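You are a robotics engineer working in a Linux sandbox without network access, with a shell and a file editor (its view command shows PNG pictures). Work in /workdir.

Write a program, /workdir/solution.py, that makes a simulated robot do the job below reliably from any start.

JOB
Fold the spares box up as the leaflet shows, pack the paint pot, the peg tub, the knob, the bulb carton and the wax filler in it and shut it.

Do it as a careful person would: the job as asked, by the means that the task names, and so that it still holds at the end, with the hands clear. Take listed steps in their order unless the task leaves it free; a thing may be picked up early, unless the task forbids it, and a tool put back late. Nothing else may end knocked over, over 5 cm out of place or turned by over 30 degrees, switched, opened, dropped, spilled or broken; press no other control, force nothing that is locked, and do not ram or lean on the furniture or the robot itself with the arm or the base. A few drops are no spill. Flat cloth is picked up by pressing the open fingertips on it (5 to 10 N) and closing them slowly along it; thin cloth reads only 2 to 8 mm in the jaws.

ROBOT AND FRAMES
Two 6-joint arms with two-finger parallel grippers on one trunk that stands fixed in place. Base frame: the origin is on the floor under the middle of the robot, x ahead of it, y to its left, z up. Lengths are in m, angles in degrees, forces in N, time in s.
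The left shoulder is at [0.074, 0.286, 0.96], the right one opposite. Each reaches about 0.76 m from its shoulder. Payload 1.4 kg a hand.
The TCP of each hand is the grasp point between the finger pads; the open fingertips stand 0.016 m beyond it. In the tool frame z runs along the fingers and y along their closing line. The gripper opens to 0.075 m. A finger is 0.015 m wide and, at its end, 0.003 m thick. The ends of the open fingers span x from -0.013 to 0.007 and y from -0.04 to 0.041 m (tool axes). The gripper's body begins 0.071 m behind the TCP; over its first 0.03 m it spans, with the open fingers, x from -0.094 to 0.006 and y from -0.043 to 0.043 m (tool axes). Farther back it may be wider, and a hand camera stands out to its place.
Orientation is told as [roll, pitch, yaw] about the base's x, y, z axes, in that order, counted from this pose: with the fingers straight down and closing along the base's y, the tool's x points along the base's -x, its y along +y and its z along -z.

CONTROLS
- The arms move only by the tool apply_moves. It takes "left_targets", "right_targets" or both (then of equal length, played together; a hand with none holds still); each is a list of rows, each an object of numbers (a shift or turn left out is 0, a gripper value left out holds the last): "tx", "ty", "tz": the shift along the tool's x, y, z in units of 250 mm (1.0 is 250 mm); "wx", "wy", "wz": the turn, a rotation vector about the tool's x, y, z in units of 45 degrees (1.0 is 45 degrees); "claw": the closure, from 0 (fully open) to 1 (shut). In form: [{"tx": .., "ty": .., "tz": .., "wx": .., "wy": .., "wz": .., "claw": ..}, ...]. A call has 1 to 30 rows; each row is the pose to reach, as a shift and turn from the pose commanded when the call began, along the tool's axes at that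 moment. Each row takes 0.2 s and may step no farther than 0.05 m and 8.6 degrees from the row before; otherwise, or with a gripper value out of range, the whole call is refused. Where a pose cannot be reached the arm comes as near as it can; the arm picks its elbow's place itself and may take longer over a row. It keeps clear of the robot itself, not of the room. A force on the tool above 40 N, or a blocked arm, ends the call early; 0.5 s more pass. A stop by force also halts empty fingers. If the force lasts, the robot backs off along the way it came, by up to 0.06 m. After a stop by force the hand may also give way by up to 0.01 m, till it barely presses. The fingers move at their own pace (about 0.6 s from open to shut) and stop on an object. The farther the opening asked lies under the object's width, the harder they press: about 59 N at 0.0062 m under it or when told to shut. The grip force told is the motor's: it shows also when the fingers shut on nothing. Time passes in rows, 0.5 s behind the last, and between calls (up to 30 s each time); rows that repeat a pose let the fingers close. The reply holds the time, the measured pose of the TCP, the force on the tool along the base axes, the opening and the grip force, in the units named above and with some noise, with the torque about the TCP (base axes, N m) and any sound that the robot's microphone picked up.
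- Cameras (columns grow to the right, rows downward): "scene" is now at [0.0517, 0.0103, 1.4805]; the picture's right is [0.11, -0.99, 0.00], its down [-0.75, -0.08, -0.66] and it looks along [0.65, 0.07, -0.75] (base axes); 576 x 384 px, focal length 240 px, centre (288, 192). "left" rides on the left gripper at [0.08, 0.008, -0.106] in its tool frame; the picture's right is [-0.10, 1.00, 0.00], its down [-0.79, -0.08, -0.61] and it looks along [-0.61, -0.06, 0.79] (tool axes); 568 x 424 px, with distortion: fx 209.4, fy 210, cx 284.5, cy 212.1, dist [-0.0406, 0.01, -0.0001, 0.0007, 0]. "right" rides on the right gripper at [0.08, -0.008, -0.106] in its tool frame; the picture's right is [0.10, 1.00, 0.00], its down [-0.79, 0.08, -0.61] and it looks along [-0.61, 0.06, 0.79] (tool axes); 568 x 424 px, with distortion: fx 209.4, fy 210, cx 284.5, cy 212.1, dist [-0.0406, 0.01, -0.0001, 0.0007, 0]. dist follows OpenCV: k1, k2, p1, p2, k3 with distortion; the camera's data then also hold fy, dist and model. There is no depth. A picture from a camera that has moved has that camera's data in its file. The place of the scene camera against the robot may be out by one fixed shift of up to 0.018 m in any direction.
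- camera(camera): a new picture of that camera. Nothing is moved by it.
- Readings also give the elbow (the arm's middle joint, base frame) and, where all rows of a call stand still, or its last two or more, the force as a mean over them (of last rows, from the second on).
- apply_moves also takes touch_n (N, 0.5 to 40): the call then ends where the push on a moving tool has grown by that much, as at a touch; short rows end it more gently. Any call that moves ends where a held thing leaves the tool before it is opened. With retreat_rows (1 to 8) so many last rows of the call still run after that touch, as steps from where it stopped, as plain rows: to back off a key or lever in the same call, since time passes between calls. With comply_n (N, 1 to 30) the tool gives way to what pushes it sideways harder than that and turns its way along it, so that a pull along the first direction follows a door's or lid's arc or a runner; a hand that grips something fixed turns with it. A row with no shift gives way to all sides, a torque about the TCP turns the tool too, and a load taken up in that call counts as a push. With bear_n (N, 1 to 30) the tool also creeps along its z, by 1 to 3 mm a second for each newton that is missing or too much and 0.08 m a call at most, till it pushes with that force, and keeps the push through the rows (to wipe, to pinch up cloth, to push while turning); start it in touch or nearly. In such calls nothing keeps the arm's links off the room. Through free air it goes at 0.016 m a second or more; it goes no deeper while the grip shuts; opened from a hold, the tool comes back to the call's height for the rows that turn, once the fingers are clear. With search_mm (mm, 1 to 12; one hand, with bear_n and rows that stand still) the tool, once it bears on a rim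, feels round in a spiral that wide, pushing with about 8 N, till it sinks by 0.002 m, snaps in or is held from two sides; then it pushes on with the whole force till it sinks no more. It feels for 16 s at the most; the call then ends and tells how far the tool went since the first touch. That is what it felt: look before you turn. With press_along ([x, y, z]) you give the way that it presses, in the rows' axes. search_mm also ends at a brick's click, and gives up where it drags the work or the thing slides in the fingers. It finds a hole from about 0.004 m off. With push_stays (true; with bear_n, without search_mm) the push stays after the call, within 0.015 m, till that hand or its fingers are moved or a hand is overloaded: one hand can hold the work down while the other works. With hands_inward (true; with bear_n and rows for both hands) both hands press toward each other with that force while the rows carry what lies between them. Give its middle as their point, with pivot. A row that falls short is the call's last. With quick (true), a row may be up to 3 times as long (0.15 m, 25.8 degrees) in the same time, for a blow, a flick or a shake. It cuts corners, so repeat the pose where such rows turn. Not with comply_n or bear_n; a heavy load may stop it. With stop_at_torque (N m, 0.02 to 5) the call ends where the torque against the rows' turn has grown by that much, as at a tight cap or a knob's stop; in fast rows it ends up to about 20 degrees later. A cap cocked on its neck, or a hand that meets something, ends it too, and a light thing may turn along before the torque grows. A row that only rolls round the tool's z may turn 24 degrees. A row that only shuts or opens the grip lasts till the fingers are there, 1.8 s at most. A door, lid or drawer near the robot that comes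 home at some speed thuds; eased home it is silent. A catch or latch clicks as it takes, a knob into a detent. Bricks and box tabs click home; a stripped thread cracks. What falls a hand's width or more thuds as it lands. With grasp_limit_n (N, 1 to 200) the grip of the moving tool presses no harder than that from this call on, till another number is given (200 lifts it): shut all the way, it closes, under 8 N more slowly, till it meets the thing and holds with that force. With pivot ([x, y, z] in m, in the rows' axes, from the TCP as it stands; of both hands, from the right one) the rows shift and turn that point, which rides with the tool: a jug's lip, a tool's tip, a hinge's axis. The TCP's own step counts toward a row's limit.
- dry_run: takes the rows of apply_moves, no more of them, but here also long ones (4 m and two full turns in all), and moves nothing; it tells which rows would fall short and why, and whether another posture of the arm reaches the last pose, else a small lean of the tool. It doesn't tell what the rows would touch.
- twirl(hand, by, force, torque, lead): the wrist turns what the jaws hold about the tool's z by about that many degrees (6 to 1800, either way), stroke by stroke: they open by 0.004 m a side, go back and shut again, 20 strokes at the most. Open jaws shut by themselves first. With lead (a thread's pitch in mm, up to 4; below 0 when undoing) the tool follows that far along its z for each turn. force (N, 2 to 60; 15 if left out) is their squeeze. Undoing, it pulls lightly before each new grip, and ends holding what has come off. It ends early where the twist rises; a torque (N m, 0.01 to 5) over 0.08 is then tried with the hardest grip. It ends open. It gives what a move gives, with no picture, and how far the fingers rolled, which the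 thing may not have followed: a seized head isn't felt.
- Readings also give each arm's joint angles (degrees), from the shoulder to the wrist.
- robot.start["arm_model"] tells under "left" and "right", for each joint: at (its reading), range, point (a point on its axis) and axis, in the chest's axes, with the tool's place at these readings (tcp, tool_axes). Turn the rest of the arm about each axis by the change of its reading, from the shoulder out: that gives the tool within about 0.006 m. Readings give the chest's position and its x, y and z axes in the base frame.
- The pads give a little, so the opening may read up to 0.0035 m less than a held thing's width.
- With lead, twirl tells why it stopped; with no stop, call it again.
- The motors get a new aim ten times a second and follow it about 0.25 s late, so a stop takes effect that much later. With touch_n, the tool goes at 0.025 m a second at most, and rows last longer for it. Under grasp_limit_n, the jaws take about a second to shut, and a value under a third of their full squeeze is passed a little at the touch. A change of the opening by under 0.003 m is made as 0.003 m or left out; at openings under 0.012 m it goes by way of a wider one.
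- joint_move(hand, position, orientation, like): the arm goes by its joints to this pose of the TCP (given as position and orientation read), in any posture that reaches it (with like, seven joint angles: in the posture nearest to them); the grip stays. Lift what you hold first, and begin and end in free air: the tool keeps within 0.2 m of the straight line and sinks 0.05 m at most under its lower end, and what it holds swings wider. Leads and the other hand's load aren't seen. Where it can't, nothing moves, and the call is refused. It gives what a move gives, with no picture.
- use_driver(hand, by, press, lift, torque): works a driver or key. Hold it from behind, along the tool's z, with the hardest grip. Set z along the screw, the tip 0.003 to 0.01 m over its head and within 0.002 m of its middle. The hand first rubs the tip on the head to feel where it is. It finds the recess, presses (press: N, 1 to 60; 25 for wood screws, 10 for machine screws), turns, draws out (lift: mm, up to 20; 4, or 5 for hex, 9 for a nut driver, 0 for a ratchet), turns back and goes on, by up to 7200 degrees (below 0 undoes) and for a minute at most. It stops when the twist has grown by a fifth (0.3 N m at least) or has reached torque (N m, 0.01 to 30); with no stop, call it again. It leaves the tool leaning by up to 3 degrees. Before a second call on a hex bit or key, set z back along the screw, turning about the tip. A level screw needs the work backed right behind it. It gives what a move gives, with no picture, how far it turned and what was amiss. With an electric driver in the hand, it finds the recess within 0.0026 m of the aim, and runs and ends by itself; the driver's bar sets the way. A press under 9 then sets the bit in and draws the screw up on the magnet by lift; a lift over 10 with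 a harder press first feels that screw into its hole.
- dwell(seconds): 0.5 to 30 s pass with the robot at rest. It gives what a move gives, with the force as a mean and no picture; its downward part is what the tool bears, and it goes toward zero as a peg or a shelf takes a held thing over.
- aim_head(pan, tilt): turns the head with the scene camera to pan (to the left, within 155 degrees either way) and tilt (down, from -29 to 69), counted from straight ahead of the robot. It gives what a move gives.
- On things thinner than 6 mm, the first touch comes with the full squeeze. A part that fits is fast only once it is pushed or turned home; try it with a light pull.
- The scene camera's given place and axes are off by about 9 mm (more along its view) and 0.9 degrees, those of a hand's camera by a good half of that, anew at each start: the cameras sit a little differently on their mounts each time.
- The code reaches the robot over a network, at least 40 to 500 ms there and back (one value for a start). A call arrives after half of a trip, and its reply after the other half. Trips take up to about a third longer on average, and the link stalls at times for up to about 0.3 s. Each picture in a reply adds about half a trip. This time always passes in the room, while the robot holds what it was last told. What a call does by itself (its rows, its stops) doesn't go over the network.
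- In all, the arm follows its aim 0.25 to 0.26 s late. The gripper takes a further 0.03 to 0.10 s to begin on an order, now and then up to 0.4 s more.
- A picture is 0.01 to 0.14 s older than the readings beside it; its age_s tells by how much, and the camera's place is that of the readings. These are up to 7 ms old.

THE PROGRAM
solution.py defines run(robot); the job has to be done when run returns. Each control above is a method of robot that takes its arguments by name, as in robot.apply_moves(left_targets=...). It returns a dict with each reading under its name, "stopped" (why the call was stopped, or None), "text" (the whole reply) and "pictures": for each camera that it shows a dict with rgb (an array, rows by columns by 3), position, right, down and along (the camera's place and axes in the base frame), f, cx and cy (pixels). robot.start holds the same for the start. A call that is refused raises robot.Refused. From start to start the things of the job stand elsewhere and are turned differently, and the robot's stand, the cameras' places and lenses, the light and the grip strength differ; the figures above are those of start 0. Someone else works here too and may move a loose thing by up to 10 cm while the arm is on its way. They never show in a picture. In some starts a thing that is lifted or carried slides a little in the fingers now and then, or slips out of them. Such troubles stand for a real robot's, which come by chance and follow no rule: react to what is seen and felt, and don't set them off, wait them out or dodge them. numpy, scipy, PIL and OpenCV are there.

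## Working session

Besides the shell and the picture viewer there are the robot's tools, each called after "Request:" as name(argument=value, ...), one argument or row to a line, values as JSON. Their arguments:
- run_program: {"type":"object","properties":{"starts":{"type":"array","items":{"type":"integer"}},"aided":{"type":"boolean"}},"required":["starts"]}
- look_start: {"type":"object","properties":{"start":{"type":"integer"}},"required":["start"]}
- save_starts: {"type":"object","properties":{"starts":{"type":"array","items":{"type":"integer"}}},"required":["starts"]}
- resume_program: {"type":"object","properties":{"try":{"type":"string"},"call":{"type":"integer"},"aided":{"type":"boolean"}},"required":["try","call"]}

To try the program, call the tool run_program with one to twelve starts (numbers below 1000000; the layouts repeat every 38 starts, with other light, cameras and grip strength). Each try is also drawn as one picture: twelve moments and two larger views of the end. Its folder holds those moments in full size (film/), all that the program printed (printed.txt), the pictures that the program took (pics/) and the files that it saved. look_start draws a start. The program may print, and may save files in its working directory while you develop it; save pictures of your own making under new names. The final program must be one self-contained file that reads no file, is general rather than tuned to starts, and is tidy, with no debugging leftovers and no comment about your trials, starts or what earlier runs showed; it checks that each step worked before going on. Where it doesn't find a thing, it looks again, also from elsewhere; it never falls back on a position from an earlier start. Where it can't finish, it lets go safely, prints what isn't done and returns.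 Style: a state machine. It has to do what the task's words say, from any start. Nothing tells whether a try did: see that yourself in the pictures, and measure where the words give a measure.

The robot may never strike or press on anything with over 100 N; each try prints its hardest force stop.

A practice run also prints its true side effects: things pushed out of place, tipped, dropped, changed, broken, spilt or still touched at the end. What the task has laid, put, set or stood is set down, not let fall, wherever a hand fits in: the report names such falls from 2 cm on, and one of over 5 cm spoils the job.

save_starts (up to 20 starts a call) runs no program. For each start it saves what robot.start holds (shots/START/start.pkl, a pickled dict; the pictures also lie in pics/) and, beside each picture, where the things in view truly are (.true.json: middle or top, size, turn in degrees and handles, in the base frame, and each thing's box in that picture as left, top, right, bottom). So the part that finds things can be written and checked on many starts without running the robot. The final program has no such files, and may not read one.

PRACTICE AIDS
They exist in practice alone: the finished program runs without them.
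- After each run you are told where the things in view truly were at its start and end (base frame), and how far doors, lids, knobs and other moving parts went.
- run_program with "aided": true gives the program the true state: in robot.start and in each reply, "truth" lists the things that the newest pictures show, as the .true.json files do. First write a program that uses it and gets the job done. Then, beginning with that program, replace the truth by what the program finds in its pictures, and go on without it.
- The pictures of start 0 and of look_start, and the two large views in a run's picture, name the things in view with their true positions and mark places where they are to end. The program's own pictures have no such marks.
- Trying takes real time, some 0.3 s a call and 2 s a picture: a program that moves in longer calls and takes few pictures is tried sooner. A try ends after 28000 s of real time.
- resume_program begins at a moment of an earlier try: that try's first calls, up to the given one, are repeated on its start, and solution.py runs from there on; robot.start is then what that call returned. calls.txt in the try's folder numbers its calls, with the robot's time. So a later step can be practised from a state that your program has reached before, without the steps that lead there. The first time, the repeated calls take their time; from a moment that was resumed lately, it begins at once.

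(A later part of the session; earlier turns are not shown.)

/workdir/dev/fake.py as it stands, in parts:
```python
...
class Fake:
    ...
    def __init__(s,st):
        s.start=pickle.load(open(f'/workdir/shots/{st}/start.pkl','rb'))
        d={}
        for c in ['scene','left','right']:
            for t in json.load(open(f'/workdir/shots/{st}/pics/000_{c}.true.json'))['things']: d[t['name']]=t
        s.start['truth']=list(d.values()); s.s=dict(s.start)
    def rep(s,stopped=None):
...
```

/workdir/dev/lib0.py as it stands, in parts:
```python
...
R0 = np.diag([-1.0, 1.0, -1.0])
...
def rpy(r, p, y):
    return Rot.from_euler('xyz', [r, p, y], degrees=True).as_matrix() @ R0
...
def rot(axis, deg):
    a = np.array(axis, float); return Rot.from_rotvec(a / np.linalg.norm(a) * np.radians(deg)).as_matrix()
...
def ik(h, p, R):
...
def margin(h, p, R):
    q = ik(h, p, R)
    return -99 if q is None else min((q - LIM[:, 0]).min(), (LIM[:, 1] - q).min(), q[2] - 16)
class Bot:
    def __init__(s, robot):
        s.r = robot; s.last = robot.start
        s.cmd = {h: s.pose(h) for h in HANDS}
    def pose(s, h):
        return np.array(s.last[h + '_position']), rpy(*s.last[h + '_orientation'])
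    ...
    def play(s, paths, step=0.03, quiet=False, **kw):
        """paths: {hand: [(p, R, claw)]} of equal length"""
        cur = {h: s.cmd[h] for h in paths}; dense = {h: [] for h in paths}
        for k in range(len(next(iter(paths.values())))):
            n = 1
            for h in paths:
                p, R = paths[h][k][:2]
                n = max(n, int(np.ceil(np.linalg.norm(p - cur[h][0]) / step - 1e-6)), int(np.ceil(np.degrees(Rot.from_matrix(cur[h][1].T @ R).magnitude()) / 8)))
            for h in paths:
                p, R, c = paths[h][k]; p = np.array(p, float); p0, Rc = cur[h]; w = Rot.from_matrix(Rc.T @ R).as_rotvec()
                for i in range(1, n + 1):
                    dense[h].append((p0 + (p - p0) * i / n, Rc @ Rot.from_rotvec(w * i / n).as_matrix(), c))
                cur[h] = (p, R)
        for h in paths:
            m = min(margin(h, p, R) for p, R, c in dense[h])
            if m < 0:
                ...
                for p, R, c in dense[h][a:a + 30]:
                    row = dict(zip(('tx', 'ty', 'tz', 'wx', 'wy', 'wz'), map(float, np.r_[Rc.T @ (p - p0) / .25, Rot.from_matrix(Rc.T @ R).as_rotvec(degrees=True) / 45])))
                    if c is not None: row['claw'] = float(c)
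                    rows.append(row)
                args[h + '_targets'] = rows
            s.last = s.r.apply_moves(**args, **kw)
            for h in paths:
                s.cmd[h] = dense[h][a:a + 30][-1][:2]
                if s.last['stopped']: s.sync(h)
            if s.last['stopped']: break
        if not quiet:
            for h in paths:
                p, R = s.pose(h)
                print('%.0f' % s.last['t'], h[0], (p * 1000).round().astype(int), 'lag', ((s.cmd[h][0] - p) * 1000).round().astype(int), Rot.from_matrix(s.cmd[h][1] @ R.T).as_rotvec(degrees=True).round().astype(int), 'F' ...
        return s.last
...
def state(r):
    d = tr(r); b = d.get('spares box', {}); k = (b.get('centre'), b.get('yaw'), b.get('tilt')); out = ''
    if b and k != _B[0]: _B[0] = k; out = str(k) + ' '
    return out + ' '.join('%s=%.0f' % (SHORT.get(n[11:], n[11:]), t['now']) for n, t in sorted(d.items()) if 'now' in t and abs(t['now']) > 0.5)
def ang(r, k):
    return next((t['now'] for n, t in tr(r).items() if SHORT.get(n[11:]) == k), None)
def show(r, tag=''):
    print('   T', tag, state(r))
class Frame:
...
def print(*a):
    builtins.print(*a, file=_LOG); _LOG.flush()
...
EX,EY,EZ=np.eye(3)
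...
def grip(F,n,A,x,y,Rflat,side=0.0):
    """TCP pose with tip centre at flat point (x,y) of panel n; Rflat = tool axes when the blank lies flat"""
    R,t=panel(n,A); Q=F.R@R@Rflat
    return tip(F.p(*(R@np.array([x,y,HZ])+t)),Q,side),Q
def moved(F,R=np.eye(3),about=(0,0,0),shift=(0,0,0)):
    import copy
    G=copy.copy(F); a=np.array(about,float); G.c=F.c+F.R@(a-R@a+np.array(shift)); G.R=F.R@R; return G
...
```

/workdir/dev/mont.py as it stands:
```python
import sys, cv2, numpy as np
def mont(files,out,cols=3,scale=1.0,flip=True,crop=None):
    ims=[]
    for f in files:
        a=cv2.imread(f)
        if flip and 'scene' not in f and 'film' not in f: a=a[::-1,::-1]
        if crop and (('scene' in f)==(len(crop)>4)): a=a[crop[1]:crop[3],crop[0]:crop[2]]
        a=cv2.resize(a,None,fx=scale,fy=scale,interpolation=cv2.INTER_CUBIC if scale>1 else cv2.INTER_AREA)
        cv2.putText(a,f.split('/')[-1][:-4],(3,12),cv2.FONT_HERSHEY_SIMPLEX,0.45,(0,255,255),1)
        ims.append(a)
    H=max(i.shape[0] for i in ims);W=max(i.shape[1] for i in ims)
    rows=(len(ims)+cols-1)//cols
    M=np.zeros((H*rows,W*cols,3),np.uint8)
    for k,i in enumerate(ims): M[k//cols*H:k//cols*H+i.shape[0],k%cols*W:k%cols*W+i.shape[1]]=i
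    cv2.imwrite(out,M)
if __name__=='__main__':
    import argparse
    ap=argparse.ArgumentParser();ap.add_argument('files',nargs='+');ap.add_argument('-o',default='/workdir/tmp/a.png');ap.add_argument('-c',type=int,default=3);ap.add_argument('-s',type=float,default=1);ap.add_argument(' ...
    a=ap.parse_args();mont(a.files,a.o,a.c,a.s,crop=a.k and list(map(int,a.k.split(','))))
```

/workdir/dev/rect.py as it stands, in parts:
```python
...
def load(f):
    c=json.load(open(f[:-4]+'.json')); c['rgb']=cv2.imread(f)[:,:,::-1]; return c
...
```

Request:
resume_program(
  try="019_start14",
  call=53,
  aided=true,
)

```text
start 14: the program ran to its end; ended at 186 s after 84 calls; force stops 0; side effects: none; picture: runs/020_start14/film.png
truly, at the start (base frame, m): spares box middle [0.395, 0.037, 0.741], turned -74.0 degrees; paint pot middle [0.708, -0.201, 0.77], turned -90.0 degrees; spares box inside top [0.396, 0.037, 0.743], turned -74.0 degrees; peg tub middle [0.686, -0.285, 0.765], turned -90.0 degrees; knob middle [0.621, -0.201, 0.766], turned -90.0 degrees; bulb carton middle [0.591, -0.283, 0.768], turned -82.0 degrees; wax filler middle [0.518, -0.221, 0.762], turned -95.0 degrees; spares box wall top middle [0.272, 0.002, 0.741], turned to -0.0 degrees (shut 90.0, open 0.0); spares box front wall middle [0.298, 0.009, 0.741], turned to -0.0 degrees (shut 90.0, open 0.0); spares box inner wall middle [0.247, -0.006, 0.741], turned to 0.0 degrees (shut 90.0, open 0.0); spares box left front ear middle [0.26, 0.133, 0.741], turned to -0.0 degrees (shut 90.0, open 0.0); spares box right front ear middle [0.332, -0.116, 0.741], turned to -0.0 degrees (shut 90.0, open 0.0); spares box left side middle [0.358, 0.162, 0.741], turned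 to 0.0 degrees (shut 90.0, open 0.0); spares box right side middle [0.431, -0.088, 0.741], turned to 0.0 degrees (shut 90.0, open 0.0); spares box back wall middle [0.491, 0.065, 0.741], turned to -0.0 degrees (shut 90.0, open 0.0); spares box left back ear middle [0.454, 0.189, 0.741], turned to 0.0 degrees (shut 90.0, open 0.0)
truly, at the end (base frame, m): spares box middle [0.373, 0.075, 0.742], turned -74.0 degrees; paint pot middle [0.708, -0.201, 0.77], turned -90.0 degrees; spares box inside top [0.375, 0.075, 0.743], turned -74.0 degrees; peg tub middle [0.686, -0.285, 0.765], turned -90.0 degrees; knob middle [0.621, -0.201, 0.766], turned -90.0 degrees; bulb carton middle [0.591, -0.283, 0.768], turned -82.0 degrees; wax filler middle [0.518, -0.221, 0.762], turned -95.0 degrees; spares box left side middle [0.343, 0.183, 0.764], turned to 74.6 degrees (shut 90.0, open 0.0); spares box right side middle [0.408, -0.051, 0.742], turned to 1.0 degrees (shut 90.0, open 0.0); spares box left front ear middle [0.244, 0.156, 0.764], turned to -0.8 degrees (shut 90.0, open 0.0); spares box right back ear middle [0.504, -0.024, 0.742], turned to 0.3 degrees (shut 90.0, open 0.0); spares box left back ear middle [0.439, 0.21, 0.764], turned to -0.8 degrees (shut 90.0, open 0.0); spares box right front ear middle [0.31, -0.078, 0.742], turned to 0.2 degrees (shut 90.0, open 0.0); spares box front wall middle [0.277, 0.047, 0.742], turned to 0.2 degrees (shut 90.0, open 0.0); spares box wall top middle [0.251, 0.04, 0.742], turned to -0.0 degrees (shut 90.0, open 0.0); spares box back wall middle [0.47, 0.102, 0.742], turned to -0.1 degrees (shut 90.0, open 0.0)
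truly, parts that move: spares box wall top turns from 90 (shut) to 0 (open) degrees: -0 at the start, -0.1 to -0 on the way, -0 at the end; spares box front wall turns from 90 (shut) to 0 (open) degrees: -0 at the start, -0 to 0.3 on the way, 0.2 at the end; spares box inner wall turns from 90 (shut) to 0 (open) degrees: 0 at the start, 0 to 0 on the way, -0 at the end; spares box left front ear turns from 90 (shut) to 0 (open) degrees: -0 at the start, -6.2 to 0.1 on the way, -0.8 at the end; spares box right front ear turns from 90 (shut) to 0 (open) degrees: -0 at the start, -0 to 0.2 on the way, 0.2 at the end; spares box left side turns from 90 (shut) to 0 (open) degrees: 0 at the start, 0 to 139.6 on the way, 74.6 at the end; spares box right side turns from 90 (shut) to 0 (open) degrees: 0 at the start, -0.2 to 1 on the way, 1 at the end; spares box back wall turns from 90 (shut) to 0 (open) degrees: -0 at the start, -0.4 to 0.4 on the way, -0.1 at the end
```

```bash
cd /workdir; d=$(ls -d runs/* | tail -1); cat $d/log.txt; tail -2 runs/019_start14/calls.txt
```

```text
70 l [350 143 772] lag [ 0 -1  2] [0 0 0] F [ 1 -1  0] g37.0  ([0.4, 0.029, 0.742], -74.0, 0) LS=58 RS=1
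71 l [351 141 774] lag [-1  1  0] [0 0 0] F [0 0 0] g1.9  LS=62 RS=1
72 l [319 183 773] lag [-2  2  0] [0 0 0] F [1 0 0] g1.9  ([0.368, 0.071, 0.742], -74.0, 0) LS=63 RS=1
top 118 got 116.3 wait 20 n 1 rest 65.9 65.9 ([0.367, 0.074, 0.742], -74.0, 0) LS=66 RS=1
top 118 got 117.2 wait 0 n 4 rest 65.7 65.7 ([0.37, 0.072, 0.742], -74.0, 0) LS=66 RS=1
top 135 got 133.9 wait 0 n 1 rest 70.7 70.7 ([0.371, 0.074, 0.742], -74.0, 0) LS=71 RS=1
top 148 got 139.6 wait 0 n 1 rest 74.6 74.6 ([0.373, 0.075, 0.742], -74.0, 0) LBE=-1 LFE=-1 LS=75 RS=1
52 68.3 s apply_moves
53 68.4 s camera
```

```bash
cd /workdir; tail -1 runs/020_start14/calls.txt
cat dev/lib0.py - > solution.py <<'E'
def run(robot):
    b = Bot(robot)
    cam=lambda c: robot.camera(camera=c)
    F=Frame(cam('scene'))
    Rf=rot(EX,-90)@rpy(0,-25,0)
    G=lambda a,r=0.02,side=0:grip(F,'LS',{'LS':a},-0.01,0.1065+r,Rf,side)
    def go(a,c=None,**k):
        p,R=G(a); return b.go('left',p+[0,0,0.002],R,claw=c,**k)
    def cycle(top,wait,back,n=1):
        go(back,1,quiet=True)
        b.play({'left':[(G(a)[0]+[0,0,0.002],G(a)[1],None) for a in list(range(back,top,8))+[top]]},quiet=True)
        for i in range(n): r=robot.dwell(seconds=wait)
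        m=ang(r,'LS')
        b.play({'left':[(G(a)[0]+[0,0,0.002],G(a)[1],None) for a in list(range(top,back,-8))+[back]]},quiet=True)
        r=go(back,0.4,quiet=True)
        print('top',top,'got',m,'wait',wait,'n',n,'rest',ang(r,'LS'),ang(robot.dwell(seconds=10),'LS'), state(r))
    cycle(133,10,78)
    cycle(133,30,80)
    cycle(133,30,82,3)
E
```

```text
137 186.4 s dwell
```

Request:
resume_program(
  try="020_start14",
  call=137,
  aided=true,
)

```text
start 14: the program ran to its end; ended at 375 s after 21 calls; force stops 0; side effects: none; picture: runs/021_start14/film.png
truly, at the start (base frame, m): spares box middle [0.395, 0.037, 0.741], turned -74.0 degrees; paint pot middle [0.708, -0.201, 0.77], turned -90.0 degrees; spares box inside top [0.396, 0.037, 0.743], turned -74.0 degrees; peg tub middle [0.686, -0.285, 0.765], turned -90.0 degrees; knob middle [0.621, -0.201, 0.766], turned -90.0 degrees; bulb carton middle [0.591, -0.283, 0.768], turned -82.0 degrees; wax filler middle [0.518, -0.221, 0.762], turned -95.0 degrees; spares box wall top middle [0.272, 0.002, 0.741], turned to -0.0 degrees (shut 90.0, open 0.0); spares box front wall middle [0.298, 0.009, 0.741], turned to -0.0 degrees (shut 90.0, open 0.0); spares box inner wall middle [0.247, -0.006, 0.741], turned to 0.0 degrees (shut 90.0, open 0.0); spares box left front ear middle [0.26, 0.133, 0.741], turned to -0.0 degrees (shut 90.0, open 0.0); spares box right front ear middle [0.332, -0.116, 0.741], turned to -0.0 degrees (shut 90.0, open 0.0); spares box left side middle [0.358, 0.162, 0.741], turned to 0.0 degrees (shut 90.0, open 0.0); spares box right side middle [0.431, -0.088, 0.741], turned to 0.0 degrees (shut 90.0, open 0.0); spares box back wall middle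 [0.491, 0.065, 0.741], turned to -0.0 degrees (shut 90.0, open 0.0); spares box left back ear middle [0.454, 0.189, 0.741], turned to 0.0 degrees (shut 90.0, open 0.0)
truly, at the end (base frame, m): spares box middle [0.377, 0.077, 0.742], turned -74.0 degrees; paint pot middle [0.708, -0.201, 0.77], turned -90.0 degrees; spares box inside top [0.379, 0.078, 0.743], turned -74.0 degrees; peg tub middle [0.686, -0.285, 0.765], turned -90.0 degrees; knob middle [0.621, -0.201, 0.766], turned -90.0 degrees; bulb carton middle [0.591, -0.283, 0.768], turned -82.0 degrees; wax filler middle [0.518, -0.221, 0.762], turned -95.0 degrees; spares box left side middle [0.347, 0.184, 0.765], turned to 77.9 degrees (shut 90.0, open 0.0); spares box right side middle [0.413, -0.048, 0.742], turned to 0.9 degrees (shut 90.0, open 0.0); spares box left front ear middle [0.248, 0.157, 0.764], turned to -0.8 degrees (shut 90.0, open 0.0); spares box right back ear middle [0.509, -0.021, 0.742], turned to 0.3 degrees (shut 90.0, open 0.0); spares box left back ear middle [0.443, 0.212, 0.764], turned to -0.7 degrees (shut 90.0, open 0.0); spares box right front ear middle [0.314, -0.076, 0.742], turned to 0.1 degrees (shut 90.0, open 0.0); spares box front wall middle [0.281, 0.05, 0.742], turned to 0.2 degrees (shut 90.0, open 0.0); spares box wall top middle [0.255, 0.043, 0.742], turned to -0.1 degrees (shut 90.0, open 0.0); spares box back wall middle [0.474, 0.104, 0.742], turned to -0.0 degrees (shut 90.0, open 0.0)
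truly, parts that move: spares box wall top turns from 90 (shut) to 0 (open) degrees: -0 at the start, -0.1 to -0 on the way, -0.1 at the end; spares box front wall turns from 90 (shut) to 0 (open) degrees: -0 at the start, -0 to 0.3 on the way, 0.2 at the end; spares box inner wall turns from 90 (shut) to 0 (open) degrees: 0 at the start, 0 to 0 on the way, 0 at the end; spares box left front ear turns from 90 (shut) to 0 (open) degrees: -0 at the start, -6.2 to 0.1 on the way, -0.8 at the end; spares box right front ear turns from 90 (shut) to 0 (open) degrees: -0 at the start, -0 to 0.2 on the way, 0.1 at the end; spares box left side turns from 90 (shut) to 0 (open) degrees: 0 at the start, 0 to 139.6 on the way, 77.9 at the end; spares box right side turns from 90 (shut) to 0 (open) degrees: 0 at the start, 0 to 1 on the way, 0.9 at the end; spares box back wall turns from 90 (shut) to 0 (open) degrees: -0 at the start, -0.4 to 0.4 on the way, -0 at the end
```

```bash
cd /workdir; d=$(ls -d runs/* | tail -1); cat $d/log.txt
```

```text
top 133 got 131.6 wait 10 n 1 rest 77.9 77.9 ([0.377, 0.077, 0.742], -74.0, 0) LBE=-1 LFE=-1 LS=78 RS=1
top 133 got 131.9 wait 30 n 1 rest 77.9 77.9 LBE=-1 LFE=-1 LS=78 RS=1
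top 133 got 132.0 wait 30 n 3 rest 77.9 77.9 LBE=-1 LFE=-1 LS=78 RS=1
```

```bash
cd /workdir
cat > tmp/reach.py <<'E'
import os; os.chdir('/workdir/tmp')
exec(open('/workdir/dev/lib0.py').read()); print=builtins.print
class Fr(Frame):
    def __init__(s,x,y,a): s.a=a; s.c=np.array([x,y,.74]); s.R=rot(EZ,a)
for psi in (-20,0,20):
  for beta in (-20,-35,-50):
    print('psi',psi,'beta',beta)
    for x in (0.30,0.35,0.40,0.45):
        row=[]
        for y in (-0.05,0,0.05,0.1,0.15,0.2):
            F=Fr(x,y,psi); Rf=rot(EX,90)@rpy(0,beta,0)
            row.append(min(margin('right',*grip(F,'RS',{'RS':a},-0.02,-0.1265,Rf)) for a in (45,90,135)))
        print('  x',x,np.round(row).astype(int))
E
python3 tmp/reach.py
```

```text
psi -20 beta -20
  x 0.3 [ -8  -4  -8 -99 -99 -99]
  x 0.35 [  3   1 -17 -99 -99 -99]
  x 0.4 [  8  -6 -99 -99 -99 -99]
  x 0.45 [  0 -99 -99 -99 -99 -99]
psi -20 beta -35
  x 0.3 [-70 -18  -5 -99 -99 -99]
  x 0.35 [-19  -2  -8 -99 -99 -99]
  x 0.4 [  5   5 -17 -99 -99 -99]
  x 0.45 [ 16   0 -99 -99 -99 -99]
psi -20 beta -50
  x 0.3 [-57  -1  -3 -24 -99 -99]
  x 0.35 [-45 -11  -2 -99 -99 -99]
  x 0.4 [-23  -5  -2 -99 -99 -99]
  x 0.45 [ -6   4  -4 -99 -99 -99]
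psi 0 beta -20
  x 0.3 [ 14  13   8  -9 -99 -99]
  x 0.35 [ 26  20   6 -99 -99 -99]
  x 0.4 [ 31  18   0 -99 -99 -99]
  x 0.45 [ 28  13 -99 -99 -99 -99]
psi 0 beta -35
  x 0.3 [  0   1   6   6 -99 -99]
  x 0.35 [ 11  12  16   7 -99 -99]
  x 0.4 [ 22  23  25   6 -99 -99]
  x 0.45 [ 33  34  26 -99 -99 -99]
psi 0 beta -50
  x 0.3 [-57 -44 -22  -3   2 -99]
  x 0.35 [-22 -18  -8   4   8 -99]
  x 0.4 [ -2  -1   4  12  14 -99]
  x 0.45 [ 12  12  15  20   1 -99]
psi 20 beta -20
  x 0.3 [ 36  39  31  18 -99 -99]
  x 0.35 [ 40  40  33  18 -99 -99]
  x 0.4 [ 40  40  34  15 -99 -99]
  x 0.45 [ 40  40  32 -99 -99 -99]
psi 20 beta -35
  x 0.3 [19 22 24 28 29  2]
  x 0.35 [ 30  34  34  33  33 -99]
  x 0.4 [ 38  36  35  34  34 -99]
  x 0.45 [ 40  38  36  35  23 -99]
psi 20 beta -50
  x 0.3 [ 6  1  0  5 12 20]
  x 0.35 [15 16 14 16 20 26]
  x 0.4 [26 27 25 26 29 28]
  x 0.45 [38 37 35 34 32 30]
```

```bash
cd /workdir; tail -1 runs/021_start14/calls.txt
cat >> dev/lib0.py <<'E'
class Fr(Frame):
    def __init__(s,x,y,a): s.a=a; s.c=np.array([x,y,.74]); s.R=rot(EZ,a)
SG={'left':1,'right':-1}
def wall(F,h,a,x=0.0,beta=-25,r=0.02):
    g=SG[h]; n='LS' if g>0 else 'RS'
    return grip(F,n,{n:a},x,g*(0.1065+r),rot(EX,-90*g)@rpy(0,beta,0))
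def ear(F,h,front,e,a=88,beta=0,d=0.022):
    g=SG[h]; s='LS' if g>0 else 'RS'; n=s[0]+('FE' if front else 'BE'); k=-1 if front else 1
    return grip(F,n,{s:a,n:e},k*(0.0731+d),g*0.130,rot(EX,-90*g)@rpy(0,beta,180 if front else 0))
def seq(b,h,poses,c=None,**k): return b.play({h:[(p,R,c) for p,R in poses]},**k)
def up(pose,d): return pose[0]-pose[1][:,2]*d,pose[1]
def hi(pose,d): return pose[0]+EZ*d,pose[1]
def span(a,b,st=8): return np.linspace(a,b,int(np.ceil(abs(b-a)/st))+1)
E
cat dev/lib0.py - > solution.py <<'E'
def run(robot):
    b = Bot(robot)
    cam=lambda c: robot.camera(camera=c)
    F=Frame(cam('scene'))
    L,Rr='left','right'
    seq(b,L,[wall(F,L,78)],0.5,quiet=True); seq(b,L,[wall(F,L,78)],1,quiet=True)
    F=Fr(0.35,0.08,15)
    seq(b,L,[wall(F,L,78)])
    seq(b,L,[wall(moved(F,rot(EX,-22),(0,0.1065,0)),L,78)])
    F2=moved(F,rot(EX,-15),(0,0.1065,0))
    P=wall(F2,Rr,32,r=0.018)
    seq(b,Rr,[hi(up(P,0.07),0.04),up(P,0.06),P],0.1); cam(Rr)
    seq(b,Rr,[P],1); cam(Rr)
    P=b.cmd[L]; seq(b,L,[P],0.4,quiet=True); seq(b,L,[up(P,0.05),hi(up(P,0.1),0.03)],quiet=True)
    seq(b,L,[(np.array([0.3,0.38,0.92]),rpy(0,-20,0))],quiet=True)
    seq(b,Rr,[wall(F,Rr,a,r=0.018) for a in span(55,136)]); show(robot.dwell(seconds=6))
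    F=Fr(0.34,0.07,8)
    seq(b,Rr,[wall(F,Rr,a,r=0.018) for a in span(130,84)])
    F=Frame(cam('scene'))
    for front in (1,0):
        e0=35 if front else 15
        P=ear(F,L,front,e0,a=80)
        seq(b,L,[hi(P,0.08),up(P,0.04),P],0.2); cam(L); seq(b,L,[P],1)
        seq(b,L,[ear(F,L,front,e,a=82) for e in span(e0,138 if front else 130)]); show(robot.dwell(seconds=6)); cam(L)
        seq(b,L,[ear(F,L,front,e,a=82) for e in span(130,85)],quiet=True)
        P=b.cmd[L]; seq(b,L,[P],0.6,quiet=True); seq(b,L,[hi(P,0.07)])
    cam('scene')
E
sed -i "s/s.start\['truth'\]=list(d.values())/exec(sys.argv[3]) if len(sys.argv)>3 else 0; s.start['truth']=list(d.values())/" dev/fake.py
python3 dev/fake.py 14 solution.py "d['spares box'].update(centre=[.34,.07,.741],yaw=-82)" && tail -1 log.txt
```

```text
158 375.0 s dwell
34 l [402 170 854] lag [0 0 0] [0 0 0] F [0 0 1] g30.0  
```

Request:
resume_program(
  try="021_start14",
  call=158,
  aided=true,
)

```text
start 14: the program ran to its end; ended at 438 s after 35 calls; force stops 1, the hardest at 48 N; side effects: none; picture: runs/022_start14/film.png
truly, at the start (base frame, m): spares box middle [0.395, 0.037, 0.741], turned -74.0 degrees; paint pot middle [0.708, -0.201, 0.77], turned -90.0 degrees; spares box inside top [0.396, 0.037, 0.743], turned -74.0 degrees; peg tub middle [0.686, -0.285, 0.765], turned -90.0 degrees; knob middle [0.621, -0.201, 0.766], turned -90.0 degrees; bulb carton middle [0.591, -0.283, 0.768], turned -82.0 degrees; wax filler middle [0.518, -0.221, 0.762], turned -95.0 degrees; spares box wall top middle [0.272, 0.002, 0.741], turned to -0.0 degrees (shut 90.0, open 0.0); spares box front wall middle [0.298, 0.009, 0.741], turned to -0.0 degrees (shut 90.0, open 0.0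); spares box inner wall middle [0.247, -0.006, 0.741], turned to 0.0 degrees (shut 90.0, open 0.0); spares box left front ear middle [0.26, 0.133, 0.741], turned to -0.0 degrees (shut 90.0, open 0.0); spares box right front ear middle [0.332, -0.116, 0.741], turned to -0.0 degrees (shut 90.0, open 0.0); spares box left side middle [0.358, 0.162, 0.741], turned to 0.0 degrees (shut 90.0, open 0.0); spares box right side middle [0.431, -0.088, 0.741], turned to 0.0 degrees (shut 90.0, open 0.0); spares box back wall middle [0.491, 0.065, 0.741], turned to -0.0 degrees (shut 90.0, open 0.0); spares box left back ear middle [0.454, 0.189, 0.741], turned to 0.0 degrees (shut 90.0, open 0.0)
truly, at the end (base frame, m): spares box middle [0.386, 0.012, 0.741], turned -46.0 degrees; paint pot middle [0.708, -0.201, 0.77], turned -90.0 degrees; spares box inside top [0.387, 0.013, 0.743], turned -46.0 degrees; peg tub middle [0.686, -0.285, 0.765], turned -90.0 degrees; knob middle [0.621, -0.201, 0.766], turned -90.0 degrees; bulb carton middle [0.591, -0.283, 0.768], turned -82.0 degrees; wax filler middle [0.518, -0.221, 0.762], turned -95.0 degrees; spares box front wall middle [0.313, -0.058, 0.742], turned to 0.1 degrees (shut 90.0, open 0.0); spares box wall top middle [0.294, -0.076, 0.742], turned to -0.0 degrees (shut 90.0, open 0.0); spares box inner wall middle [0.275, -0.094, 0.742], turned to -0.0 degrees (shut 90.0, open 0.0); spares box left lid wing middle [0.446, 0.236, 0.742], turned to 1.2 degrees (shut 90.0, open 0.0); spares box left back ear middle [0.369, 0.173, 0.752], turned to 0.7 degrees (shut 90.0, open 0.0); spares box right front ear middle [0.402, -0.153, 0.742], turned to 0.5 degrees (shut 90.0, open 0.0); spares box right side middle [0.476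, -0.082, 0.742], turned to 0.2 degrees (shut 90.0, open 0.0); spares box lid middle [0.527, 0.147, 0.742], turned to 0.0 degrees (shut 90.0, open 0.0); spares box back wall middle [0.458, 0.081, 0.741], turned to -0.0 degrees (shut 90.0, open 0.0)
truly, parts that move: spares box wall top turns from 90 (shut) to 0 (open) degrees: -0 at the start, -0.1 to -0 on the way, -0 at the end; spares box front wall turns from 90 (shut) to 0 (open) degrees: -0 at the start, -0 to 0.6 on the way, 0.1 at the end; spares box inner wall turns from 90 (shut) to 0 (open) degrees: 0 at the start, 0 to 0 on the way, -0 at the end; spares box left front ear turns from 90 (shut) to 0 (open) degrees: -0 at the start, -0.8 to 0.1 on the way, 0.1 at the end; spares box right front ear turns from 90 (shut) to 0 (open) degrees: -0 at the start, -0 to 0.5 on the way, 0.5 at the end; spares box left side turns from 90 (shut) to 0 (open) degrees: 0 at the start, 0 to 132 on the way, 24.7 at the end; spares box right side turns from 90 (shut) to 0 (open) degrees: 0 at the start, 0 to 1 on the way, 0.2 at the end; spares box back wall turns from 90 (shut) to 0 (open) degrees: -0 at the start, -0.8 to 0.2 on the way, -0 at the end
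```

```bash
cd /workdir; d=$(ls -d runs/* | tail -1); cat $d/log.txt; python3 dev/mont.py $(ls $d/pics/*.png | tail -n 8) -c 4 -s 0.8
```

```text
378 l [320 186 777] lag [-6  2 -1] [1 1 0] F [2 0 3] g2.2  ([0.359, 0.081, 0.742], -74.0, 1) BW=-1 FW=1 LBE=-1 LFE=-1 LS=78 RS=1
379 l [316 190 775] lag [-6 10 -5] [-13  -3  -1] F [0 1 4] g1.9  ([0.356, 0.079, 0.742], -75.0, 0) BW=-1 FW=1 LBE=-1 LFE=-1 LS=70 RS=1
381 r [376 -42 821] lag [-1  3 -1] [0 0 0] F [-2 -2  1] g67.8  FW=1 LBE=-1 LFE=-1 LS=70 RS=1
382 r [377 -41 821] lag [-2  3  0] [0 0 0] F [0 0 0] g0.0  FW=1 LBE=-1 LFE=-1 LS=70 RS=1
390 r [366  -4 766] lag [-1  2 -2] [0 0 0] F [-1 -4  0] g0.0  ([0.355, 0.099, 0.742], -78.0, 0) LBE=-1 LS=68
   T  LBE=-1 LS=68
398 r [349 -42 772] lag [-1  2  2] [1 0 0] F [1 1 0] g0.0  LBE=-1 LFE=-1 LS=68
403 l [314 156 763] lag [0 0 0] [0 0 0] F [-2  0  2] g59.4 row 20 (left hand): the force on the to ([0.401, -0.002, 0.742], -50.0, 0) LBE=1 LS=2
404 l [268 168 768] lag [-24  11  15] [-5  0 -1] F [ 0 -1 -1] g0.0  ([0.386, 0.012, 0.741], -46.0, 0) LBE=1 LS=25
408 l [305 171 770] lag [-25  12  13] [-4  0  0] F [ 1 -1  0] g0.0  LBE=1 LW=1 LS=25
   T  LBE=1 LW=1 LS=25
418 l [287 155 838] lag [-24  17  15] [-5 -1  0] F [0 0 0] g30.0  LBE=1 LS=25
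422 l [450 215 773] lag [-25   9   9] [-5  0  0] F [-2  0  0] g59.9  LBE=1 LW=1
423 l [449 216 772] lag [-24   8   9] [-5  0 -1] F [2 0 0] g0.0  LBE=1 LW=1
427 l [416 197 768] lag [-23   7  15] [-5 -1 -1] F [1 0 1] g0.0  LBE=1 LW=1
   T  LBE=1 LW=1
438 l [433 190 836] lag [-23  13  18] [-5 -1 -1] F [-2  1 -2] g30.0  LBE=1 LW=1
```

View /workdir/tmp/a.png

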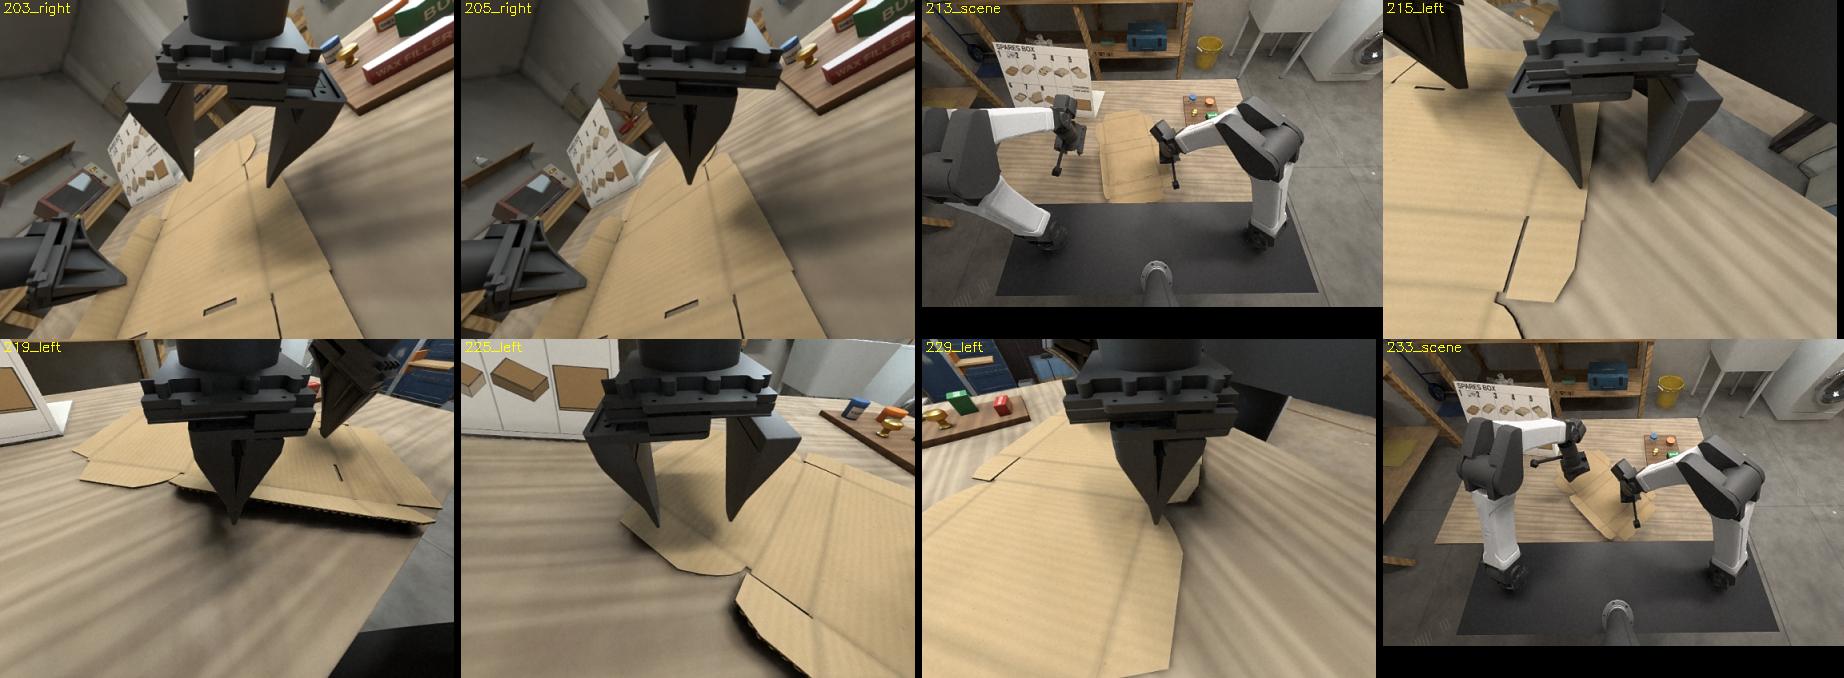

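```bash
cd /workdir; python3 - <<'E'
s=open('dev/lib0.py').read()
s=s.replace("""            for h in paths:
                s.cmd[h] = dense[h][a:a + 30][-1][:2]
""","""            odd=[l for l in s.last.get('text','').split('\\n') if l and not l.startswith(('left_','right_','chest','head','t:','left joints','right joints','stopped in','stops so far','force stops'))]
            if odd and not s.last['stopped']:
                print('   ODD',odd)
                if any('reach' in l or 'meet' in l or 'short' in l for l in odd) and s.strict: raise SystemExit
            for h in paths:
                s.cmd[h] = dense[h][a:a + 30][-1][:2]
""").replace("s.r = robot;","s.r = robot; s.strict=True;").replace("if s.last['stopped']: break","if s.last['stopped']:\n                if 'touch_n' not in kw: print('   STOP',s.last['stopped'],state(s.last)); raise SystemExit\n                break")
open('dev/lib0.py','w').write(s)
E
cat dev/lib0.py - > solution.py <<'E'
def run(robot):
    b = Bot(robot); b.strict=False
    cam=lambda c: robot.camera(camera=c)
    F=Frame(cam('scene'))
    L,Rr='left','right'
    seq(b,L,[wall(F,L,78)],0.5,quiet=True); seq(b,L,[wall(F,L,78)],1,quiet=True)
    F=Fr(0.35,0.08,15)
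    seq(b,L,[wall(F,L,78)])
    r=seq(b,L,[wall(moved(F,rot(EX,-22),(0,0.1065,0)),L,78)])
    print(r['text'], ik(L,*b.cmd[L])); print(list(r.keys()))
    print(robot.dry_run(left_targets=[{'tx':0.2},{'tx':0.4},{'tz':-0.2}]))
    cam('scene')
E
```

```text
(no output)
```

Request:
resume_program(
  try="021_start14",
  call=158,
  aided=true,
)

```text
start 14: the program ran to its end; ended at 379 s after 7 calls; force stops 0; side effects: spares left side is still touched; picture: runs/023_start14/film.png
truly, at the start (base frame, m): spares box middle [0.395, 0.037, 0.741], turned -74.0 degrees; paint pot middle [0.708, -0.201, 0.77], turned -90.0 degrees; spares box inside top [0.396, 0.037, 0.743], turned -74.0 degrees; peg tub middle [0.686, -0.285, 0.765], turned -90.0 degrees; knob middle [0.621, -0.201, 0.766], turned -90.0 degrees; bulb carton middle [0.591, -0.283, 0.768], turned -82.0 degrees; wax filler middle [0.518, -0.221, 0.762], turned -95.0 degrees; spares box wall top middle [0.272, 0.002, 0.741], turned to -0.0 degrees (shut 90.0, open 0.0); spares box front wall middle [0.298, 0.009, 0.741], turned to -0.0 degrees (shut 90.0, open 0.0); spares box inner wall middle [0.247, -0.006, 0.741], turned to 0.0 degrees (shut 90.0, open 0.0); spares box left front ear middle [0.26, 0.133, 0.741], turned to -0.0 degrees (shut 90.0, open 0.0); spares box right front ear middle [0.332, -0.116, 0.741], turned to -0.0 degrees (shut 90.0, open 0.0); spares box left side middle [0.358, 0.162, 0.741], turned to 0.0 degrees (shut 90.0, open 0.0); spares box right side middle [0.431, -0.088, 0.741], turned to 0.0 degrees (shut 90.0, open 0.0); spares box back wall middle [0.491, 0.065, 0.741], turned to -0.0 degrees (shut 90.0, open 0.0); spares box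 left back ear middle [0.454, 0.189, 0.741], turned to 0.0 degrees (shut 90.0, open 0.0)
truly, at the end (base frame, m): spares box middle [0.357, 0.078, 0.742], turned -75.0 degrees; paint pot middle [0.708, -0.201, 0.77], turned -90.0 degrees; spares box inside top [0.358, 0.079, 0.744], turned -75.0 degrees; peg tub middle [0.686, -0.285, 0.765], turned -90.0 degrees; knob middle [0.621, -0.201, 0.766], turned -90.0 degrees; bulb carton middle [0.591, -0.283, 0.768], turned -82.0 degrees; wax filler middle [0.518, -0.221, 0.762], turned -95.0 degrees; spares box left side middle [0.326, 0.189, 0.765], turned to 70.0 degrees (shut 90.0, open 0.0); spares box right side middle [0.391, -0.047, 0.743], turned to 0.9 degrees (shut 90.0, open 0.0); spares box left front ear middle [0.228, 0.162, 0.763], turned to -0.8 degrees (shut 90.0, open 0.0); spares box right back ear middle [0.487, -0.021, 0.744], turned to 0.3 degrees (shut 90.0, open 0.0); spares box left back ear middle [0.423, 0.215, 0.765], turned to -0.7 degrees (shut 90.0, open 0.0); spares box right front ear middle [0.292, -0.074, 0.742], turned to 0.7 degrees (shut 90.0, open 0.0); spares box front wall middle [0.26, 0.052, 0.742], turned to 0.8 degrees (shut 90.0, open 0.0); spares box back wall middle [0.454, 0.105, 0.743], turned to -1.0 degrees (shut 90.0, open 0.0); spares box wall top middle [0.234, 0.045, 0.742], turned to -0.0 degrees (shut 90.0, open 0.0)
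truly, parts that move: spares box wall top turns from 90 (shut) to 0 (open) degrees: -0 at the start, -0.1 to -0 on the way, -0 at the end; spares box front wall turns from 90 (shut) to 0 (open) degrees: -0 at the start, -0 to 0.8 on the way, 0.8 at the end; spares box inner wall turns from 90 (shut) to 0 (open) degrees: 0 at the start, 0 to 0 on the way, 0 at the end; spares box left front ear turns from 90 (shut) to 0 (open) degrees: -0 at the start, -0.8 to -0 on the way, -0.8 at the end; spares box right front ear turns from 90 (shut) to 0 (open) degrees: -0 at the start, -0 to 0.7 on the way, 0.7 at the end; spares box left side turns from 90 (shut) to 0 (open) degrees: 0 at the start, 0 to 78.5 on the way, 70 at the end; spares box right side turns from 90 (shut) to 0 (open) degrees: 0 at the start, 0 to 0.9 on the way, 0.9 at the end; spares box back wall turns from 90 (shut) to 0 (open) degrees: -0 at the start, -1 to -0 on the way, -1 at the end
```

```bash
cd /workdir; d=$(ls -d runs/* | tail -1); cut -c1-900 $d/log.txt
```

```text
378 l [320 186 777] lag [-6  2 -2] [ 1  1 -1] F [3 0 2] g2.2  ([0.36, 0.08, 0.742], -74.0, 1) BW=-1 FW=1 LBE=-1 LFE=-1 LS=78 RFE=1 RS=1
   ODD ["left hand out of reach, approached as far as the arm can: row 2 (row 2: the arm would meet the robot's body; short by 0.004 m and 6.0 degrees)"]
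379 l [317 189 776] lag [-7 11 -6] [-13  -3   0] F [ 0 -1  2] g2.2  ([0.357, 0.078, 0.742], -75.0, 1) BW=-1 FW=1 LBE=-1 LFE=-1 LS=70 RFE=1 RS=1
t: 378.6
left_position: [0.3174, 0.1894, 0.7761]
left_orientation: [-22.7, -23.9, 24.6]
left_contact_force: [0.2, -1.1, 1.7]
left_ft_torque: [-0.01, 0.08, 0.04]
left_finger_gap: 0.0022
left_grip_force: 57.1
left_joint angles: [16.2, 9.5, 0.0, 156.8, -18.7, 87.3, 36.7]
left_elbow: [0.1211, 0.282, 1.22]
left hand out of reach, approached as far as the arm can: row 2 (row 2: the arm would meet the robot's body; short by 0.004 m and 6.0 degrees)
right_position: [0.422, -0.0531, 0.82]
right_orientation: [20.5, -0.5, 15.8]
right_contact_force: [1.0, 0.2, -0.4]
right_ft_torque: [-0.03, -0.04, -0.02]
right_finger_gap: 0.0
right_grip_force: 43.4
right_joint angles: [25.8, 49.6, 0.0, 72.9, 53.3, 69.9, 10.7]
right_elbow: [0.2591, -0.2042, 1.131]
left joints allow a turn about the tool's z of: [0.0, -80.0]
chest position: [0.0001, -0.0, 0.9599]
chest axes: [[1.0, 0.0, 0.0], [0.0, 1.0, 0.0], [0.0, 0.0, 1.0]]
head pan, tilt: [-0.1, 61.9] [  4.6898  15.8019 163.9605 -36.8823  70.441   34.0691]
['stopped', 'text', 't', 'left_position', 'left_orientation', 'left_contact_force', 'left_ft_torque', 'left_finger_gap', 'left_grip_force', 'left_joint angles', 'left_elbow', 'left hand out of reach, approached as far as the arm can', 'right_position', 'right_orientation', 'right_contact_force', 'right_ft_torque', 'right_finger_gap', 'right_grip_force', 'right_joint angles', 'right_elbow', "left joints allow a turn about the tool's z of", 'chest position', 'chest axes', 'head pan, tilt', 'truth', 'pictures']
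{'stopped': None, 'text': "left hand would fall short: row 1, 2, 3 (row 1: the arm would meet the robot's body; short by 0.05 m and 0.0 degrees; another posture of the arm reaches the last pose)", 'left hand would fall short': "row 1, 2, 3 (row 1: the arm would meet the robot's body; short by 0.05 m and 0.0 degrees; another posture of the arm reaches the last pose)", 'truth': [{'name': 'spares box', 'centre': [0.357, 0.078, 0.742], 'size': [0.213, 0.153, 0.003], 'yaw': -75.0, 'tilt': 1, 'foot_top_z': [0.74, 0.745]}, {'name': 'paint pot', 'centre': [0.708, -0.201, 0.77], 'size': [0.036, 0.036, 0.036], 'yaw': -90.0, 'tilt': 0, 'foot_top_z': [0.752, 0.788]}, {'name': 'spares box inside', 'top': [0.358, 0.079, 0.744], 'size': [0.186, 0.116], 'yaw': -75.0}, {'name': 'peg tub', 'centre': [0.686, -0.285, 0.765], 'size': [0.042, 0.042, 0.027], 'yaw': -90.0, 'tilt': 0, 'foot_top_z': [0.752, 0.779
```

```bash
cd /workdir; cat dev/lib0.py - > solution.py <<'E'
def rows(b,h,poses):
    p0,Rc=b.cmd[h]
    return [dict(zip(('tx','ty','tz','wx','wy','wz'),map(float,np.r_[Rc.T@(p-p0)/.25,Rot.from_matrix(Rc.T@R).as_rotvec(degrees=True)/45]))) for p,R in poses]
def run(robot):
    b = Bot(robot)
    seq(b,'left',[(np.array([0.42,0.25,0.9]),rpy(0,-15,0))],quiet=True)
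    seq(b,'right',[(np.array([0.42,-0.3,0.9]),rpy(0,-15,0))],quiet=True)
    rng=np.random.default_rng(0); out=[]
    while len(out)<160:
        R=rot(EZ,rng.uniform(-40,20))@rot(EX,rng.uniform(-55,45))@rot(EY,rng.uniform(-55,15))@rot(EZ,rng.choice([0,0,-90,-45,-140]))@R0
        y,z=rng.uniform(0.0,0.3),rng.uniform(0.76,0.9)
        P=[(np.array([0.40-0.008*i,y,z]),R) for i in range(30)]
        if margin('left',*P[0])<5: continue
        try: r=robot.dry_run(left_targets=rows(b,'left',P))
        except robot.Refused as e: print(e); continue
        out.append(('body',P,r['text']))
    while len(out)<360:
        Rl=rot(EZ,rng.uniform(-20,20))@rot(EX,rng.uniform(-30,45))@rot(EY,rng.uniform(-40,10))@rot(EZ,rng.choice([0,0,-90,-45,-140]))@R0
        Rr=rot(EZ,rng.uniform(-20,20))@rot(EX,-rng.uniform(-30,45))@rot(EY,rng.uniform(-40,10))@rot(EZ,rng.choice([0,0,90,45,140]))@R0
        xl,xr=rng.uniform(0.33,0.45,2); zl,zr=rng.uniform(0.76,0.86,2)
        Pl=[(np.array([xl,0.22-0.007*i,zl]),Rl) for i in range(30)]; Pr=[(np.array([xr,-0.22+0.007*i,zr]),Rr) for i in range(30)]
        if min(margin('left',*Pl[0]),margin('left',*Pl[20]),margin('right',*Pr[0]),margin('right',*Pr[20]))<3: continue
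        try: r=robot.dry_run(left_targets=rows(b,'left',Pl),right_targets=rows(b,'right',Pr))
        except robot.Refused as e: print(e); continue
        out.append(('arms',(Pl,Pr),r['text']))
    pickle.dump(out,open('dry.pkl','wb'))
E
```

```text
(no output)
```

Request:
run_program(
  starts=[14],
  aided=true,
)

```text
start 14: the program ran to its end; ended at 28 s after 362 calls; force stops 0; side effects: none; picture: runs/024_start14/film.png
truly, at the start (base frame, m): spares box middle [0.395, 0.037, 0.741], turned -74.0 degrees; paint pot middle [0.708, -0.201, 0.77], turned -90.0 degrees; spares box inside top [0.396, 0.037, 0.743], turned -74.0 degrees; peg tub middle [0.686, -0.285, 0.765], turned -90.0 degrees; knob middle [0.621, -0.201, 0.766], turned -90.0 degrees; bulb carton middle [0.591, -0.283, 0.768], turned -82.0 degrees; wax filler middle [0.518, -0.221, 0.762], turned -95.0 degrees; spares box wall top middle [0.272, 0.002, 0.741], turned to -0.0 degrees (shut 90.0, open 0.0); spares box front wall middle [0.298, 0.009, 0.741], turned to -0.0 degrees (shut 90.0, open 0.0); spares box inner wall middle [0.247, -0.006, 0.741], turned to 0.0 degrees (shut 90.0, open 0.0); spares box left front ear middle [0.26, 0.133, 0.741], turned to -0.0 degrees (shut 90.0, open 0.0); spares box right front ear middle [0.332, -0.116, 0.741], turned to -0.0 degrees (shut 90.0, open 0.0); spares box left side middle [0.358, 0.162, 0.741], turned to 0.0 degrees (shut 90.0, open 0.0); spares box right side middle [0.431, -0.088, 0.741], turned to 0.0 degrees (shut 90.0, open 0.0); spares box back wall middle [0.491, 0.065, 0.741], turned to -0.0 degrees (shut 90.0, open 0.0); spares box left back ear middle [0.454, 0.189, 0.741], turned to 0.0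 degrees (shut 90.0, open 0.0)
truly, at the end (base frame, m): spares box middle [0.395, 0.037, 0.741], turned -74.0 degrees; paint pot middle [0.708, -0.201, 0.77], turned -90.0 degrees; spares box inside top [0.396, 0.037, 0.743], turned -74.0 degrees; peg tub middle [0.686, -0.285, 0.765], turned -90.0 degrees; knob middle [0.621, -0.201, 0.766], turned -90.0 degrees; bulb carton middle [0.591, -0.283, 0.768], turned -82.0 degrees; wax filler middle [0.518, -0.221, 0.762], turned -95.0 degrees; spares box left back ear middle [0.454, 0.189, 0.741], turned to 0.0 degrees (shut 90.0, open 0.0); spares box left side middle [0.358, 0.162, 0.741], turned to 0.0 degrees (shut 90.0, open 0.0); spares box left lid wing middle [0.552, 0.207, 0.741], turned to 0.0 degrees (shut 90.0, open 0.0); spares box left front ear middle [0.26, 0.133, 0.741], turned to -0.0 degrees (shut 90.0, open 0.0); spares box right front ear middle [0.332, -0.116, 0.741], turned to -0.0 degrees (shut 90.0, open 0.0); spares board middle [0.616, -0.243, 0.746], turned -90.0 degrees; spares box back wall middle [0.491, 0.065, 0.741], turned to -0.0 degrees (shut 90.0, open 0.0); spares box right side middle [0.431, -0.088, 0.741], turned to 0.0 degrees (shut 90.0, open 0.0); spares box lid middle [0.582, 0.091, 0.741], turned to 0.0 degrees (shut 90.0, open 0.0)
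truly, parts that move: spares box wall top turns from 90 (shut) to 0 (open) degrees: -0 at the start, -0 to -0 on the way, -0 at the end; spares box front wall turns from 90 (shut) to 0 (open) degrees: -0 at the start, -0 to -0 on the way, -0 at the end; spares box inner wall turns from 90 (shut) to 0 (open) degrees: 0 at the start, 0 to 0 on the way, 0 at the end; spares box left front ear turns from 90 (shut) to 0 (open) degrees: -0 at the start, -0 to -0 on the way, -0 at the end; spares box right front ear turns from 90 (shut) to 0 (open) degrees: -0 at the start, -0 to -0 on the way, -0 at the end; spares box left side turns from 90 (shut) to 0 (open) degrees: 0 at the start, 0 to 0 on the way, 0 at the end; spares box right side turns from 90 (shut) to 0 (open) degrees: 0 at the start, 0 to 0 on the way, 0 at the end; spares box back wall turns from 90 (shut) to 0 (open) degrees: -0 at the start, -0 to -0 on the way, -0 at the end
```

```bash
cd /workdir; d=$(ls -d runs/* | tail -1); head -5 $d/log.txt; python3 -c "
import pickle
o=pickle.load(open('$d/dry.pkl','rb'))
for k in o[:4]+o[160:164]: print(k[2][:330])"
```

```text
left hand would fall short: row 19, 20, 21, 22, 23, 24, 25, 26, 27, 28, 29, 30 (row 19: the arm would meet the robot's body; short by 0.005 m and 0.0 degrees; no clear posture reaches the last pose from here)
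left hand would fall short: row 20, 21, 22, 23, 24, 25, 26, 27, 28, 29, 30 (row 20: the arm would meet the robot's body; short by 0.007 m and 0.0 degrees; no clear posture reaches the last pose from here)
left hand would fall short: row 21, 22, 23, 24, 25, 26, 27, 28, 29, 30 (row 21: the arm would meet the robot's body; short by 0.005 m and 0.0 degrees; no clear posture reaches the last pose from here)
left hand would fall short: row 18, 19, 20, 21, 22, 23, 24, 25, 26, 27, 28, 29, 30 (row 18: the arm would meet the robot's body; short by 0.004 m and 0.0 degrees; no clear posture reaches the last pose from here)
every row is in reach
every row is in reach
left hand would fall short: row 26 (row 26: the arm would meet the other arm; short by 0.005 m and 0.0 degrees; another posture of the arm reaches the last pose)
every row is in reach
```

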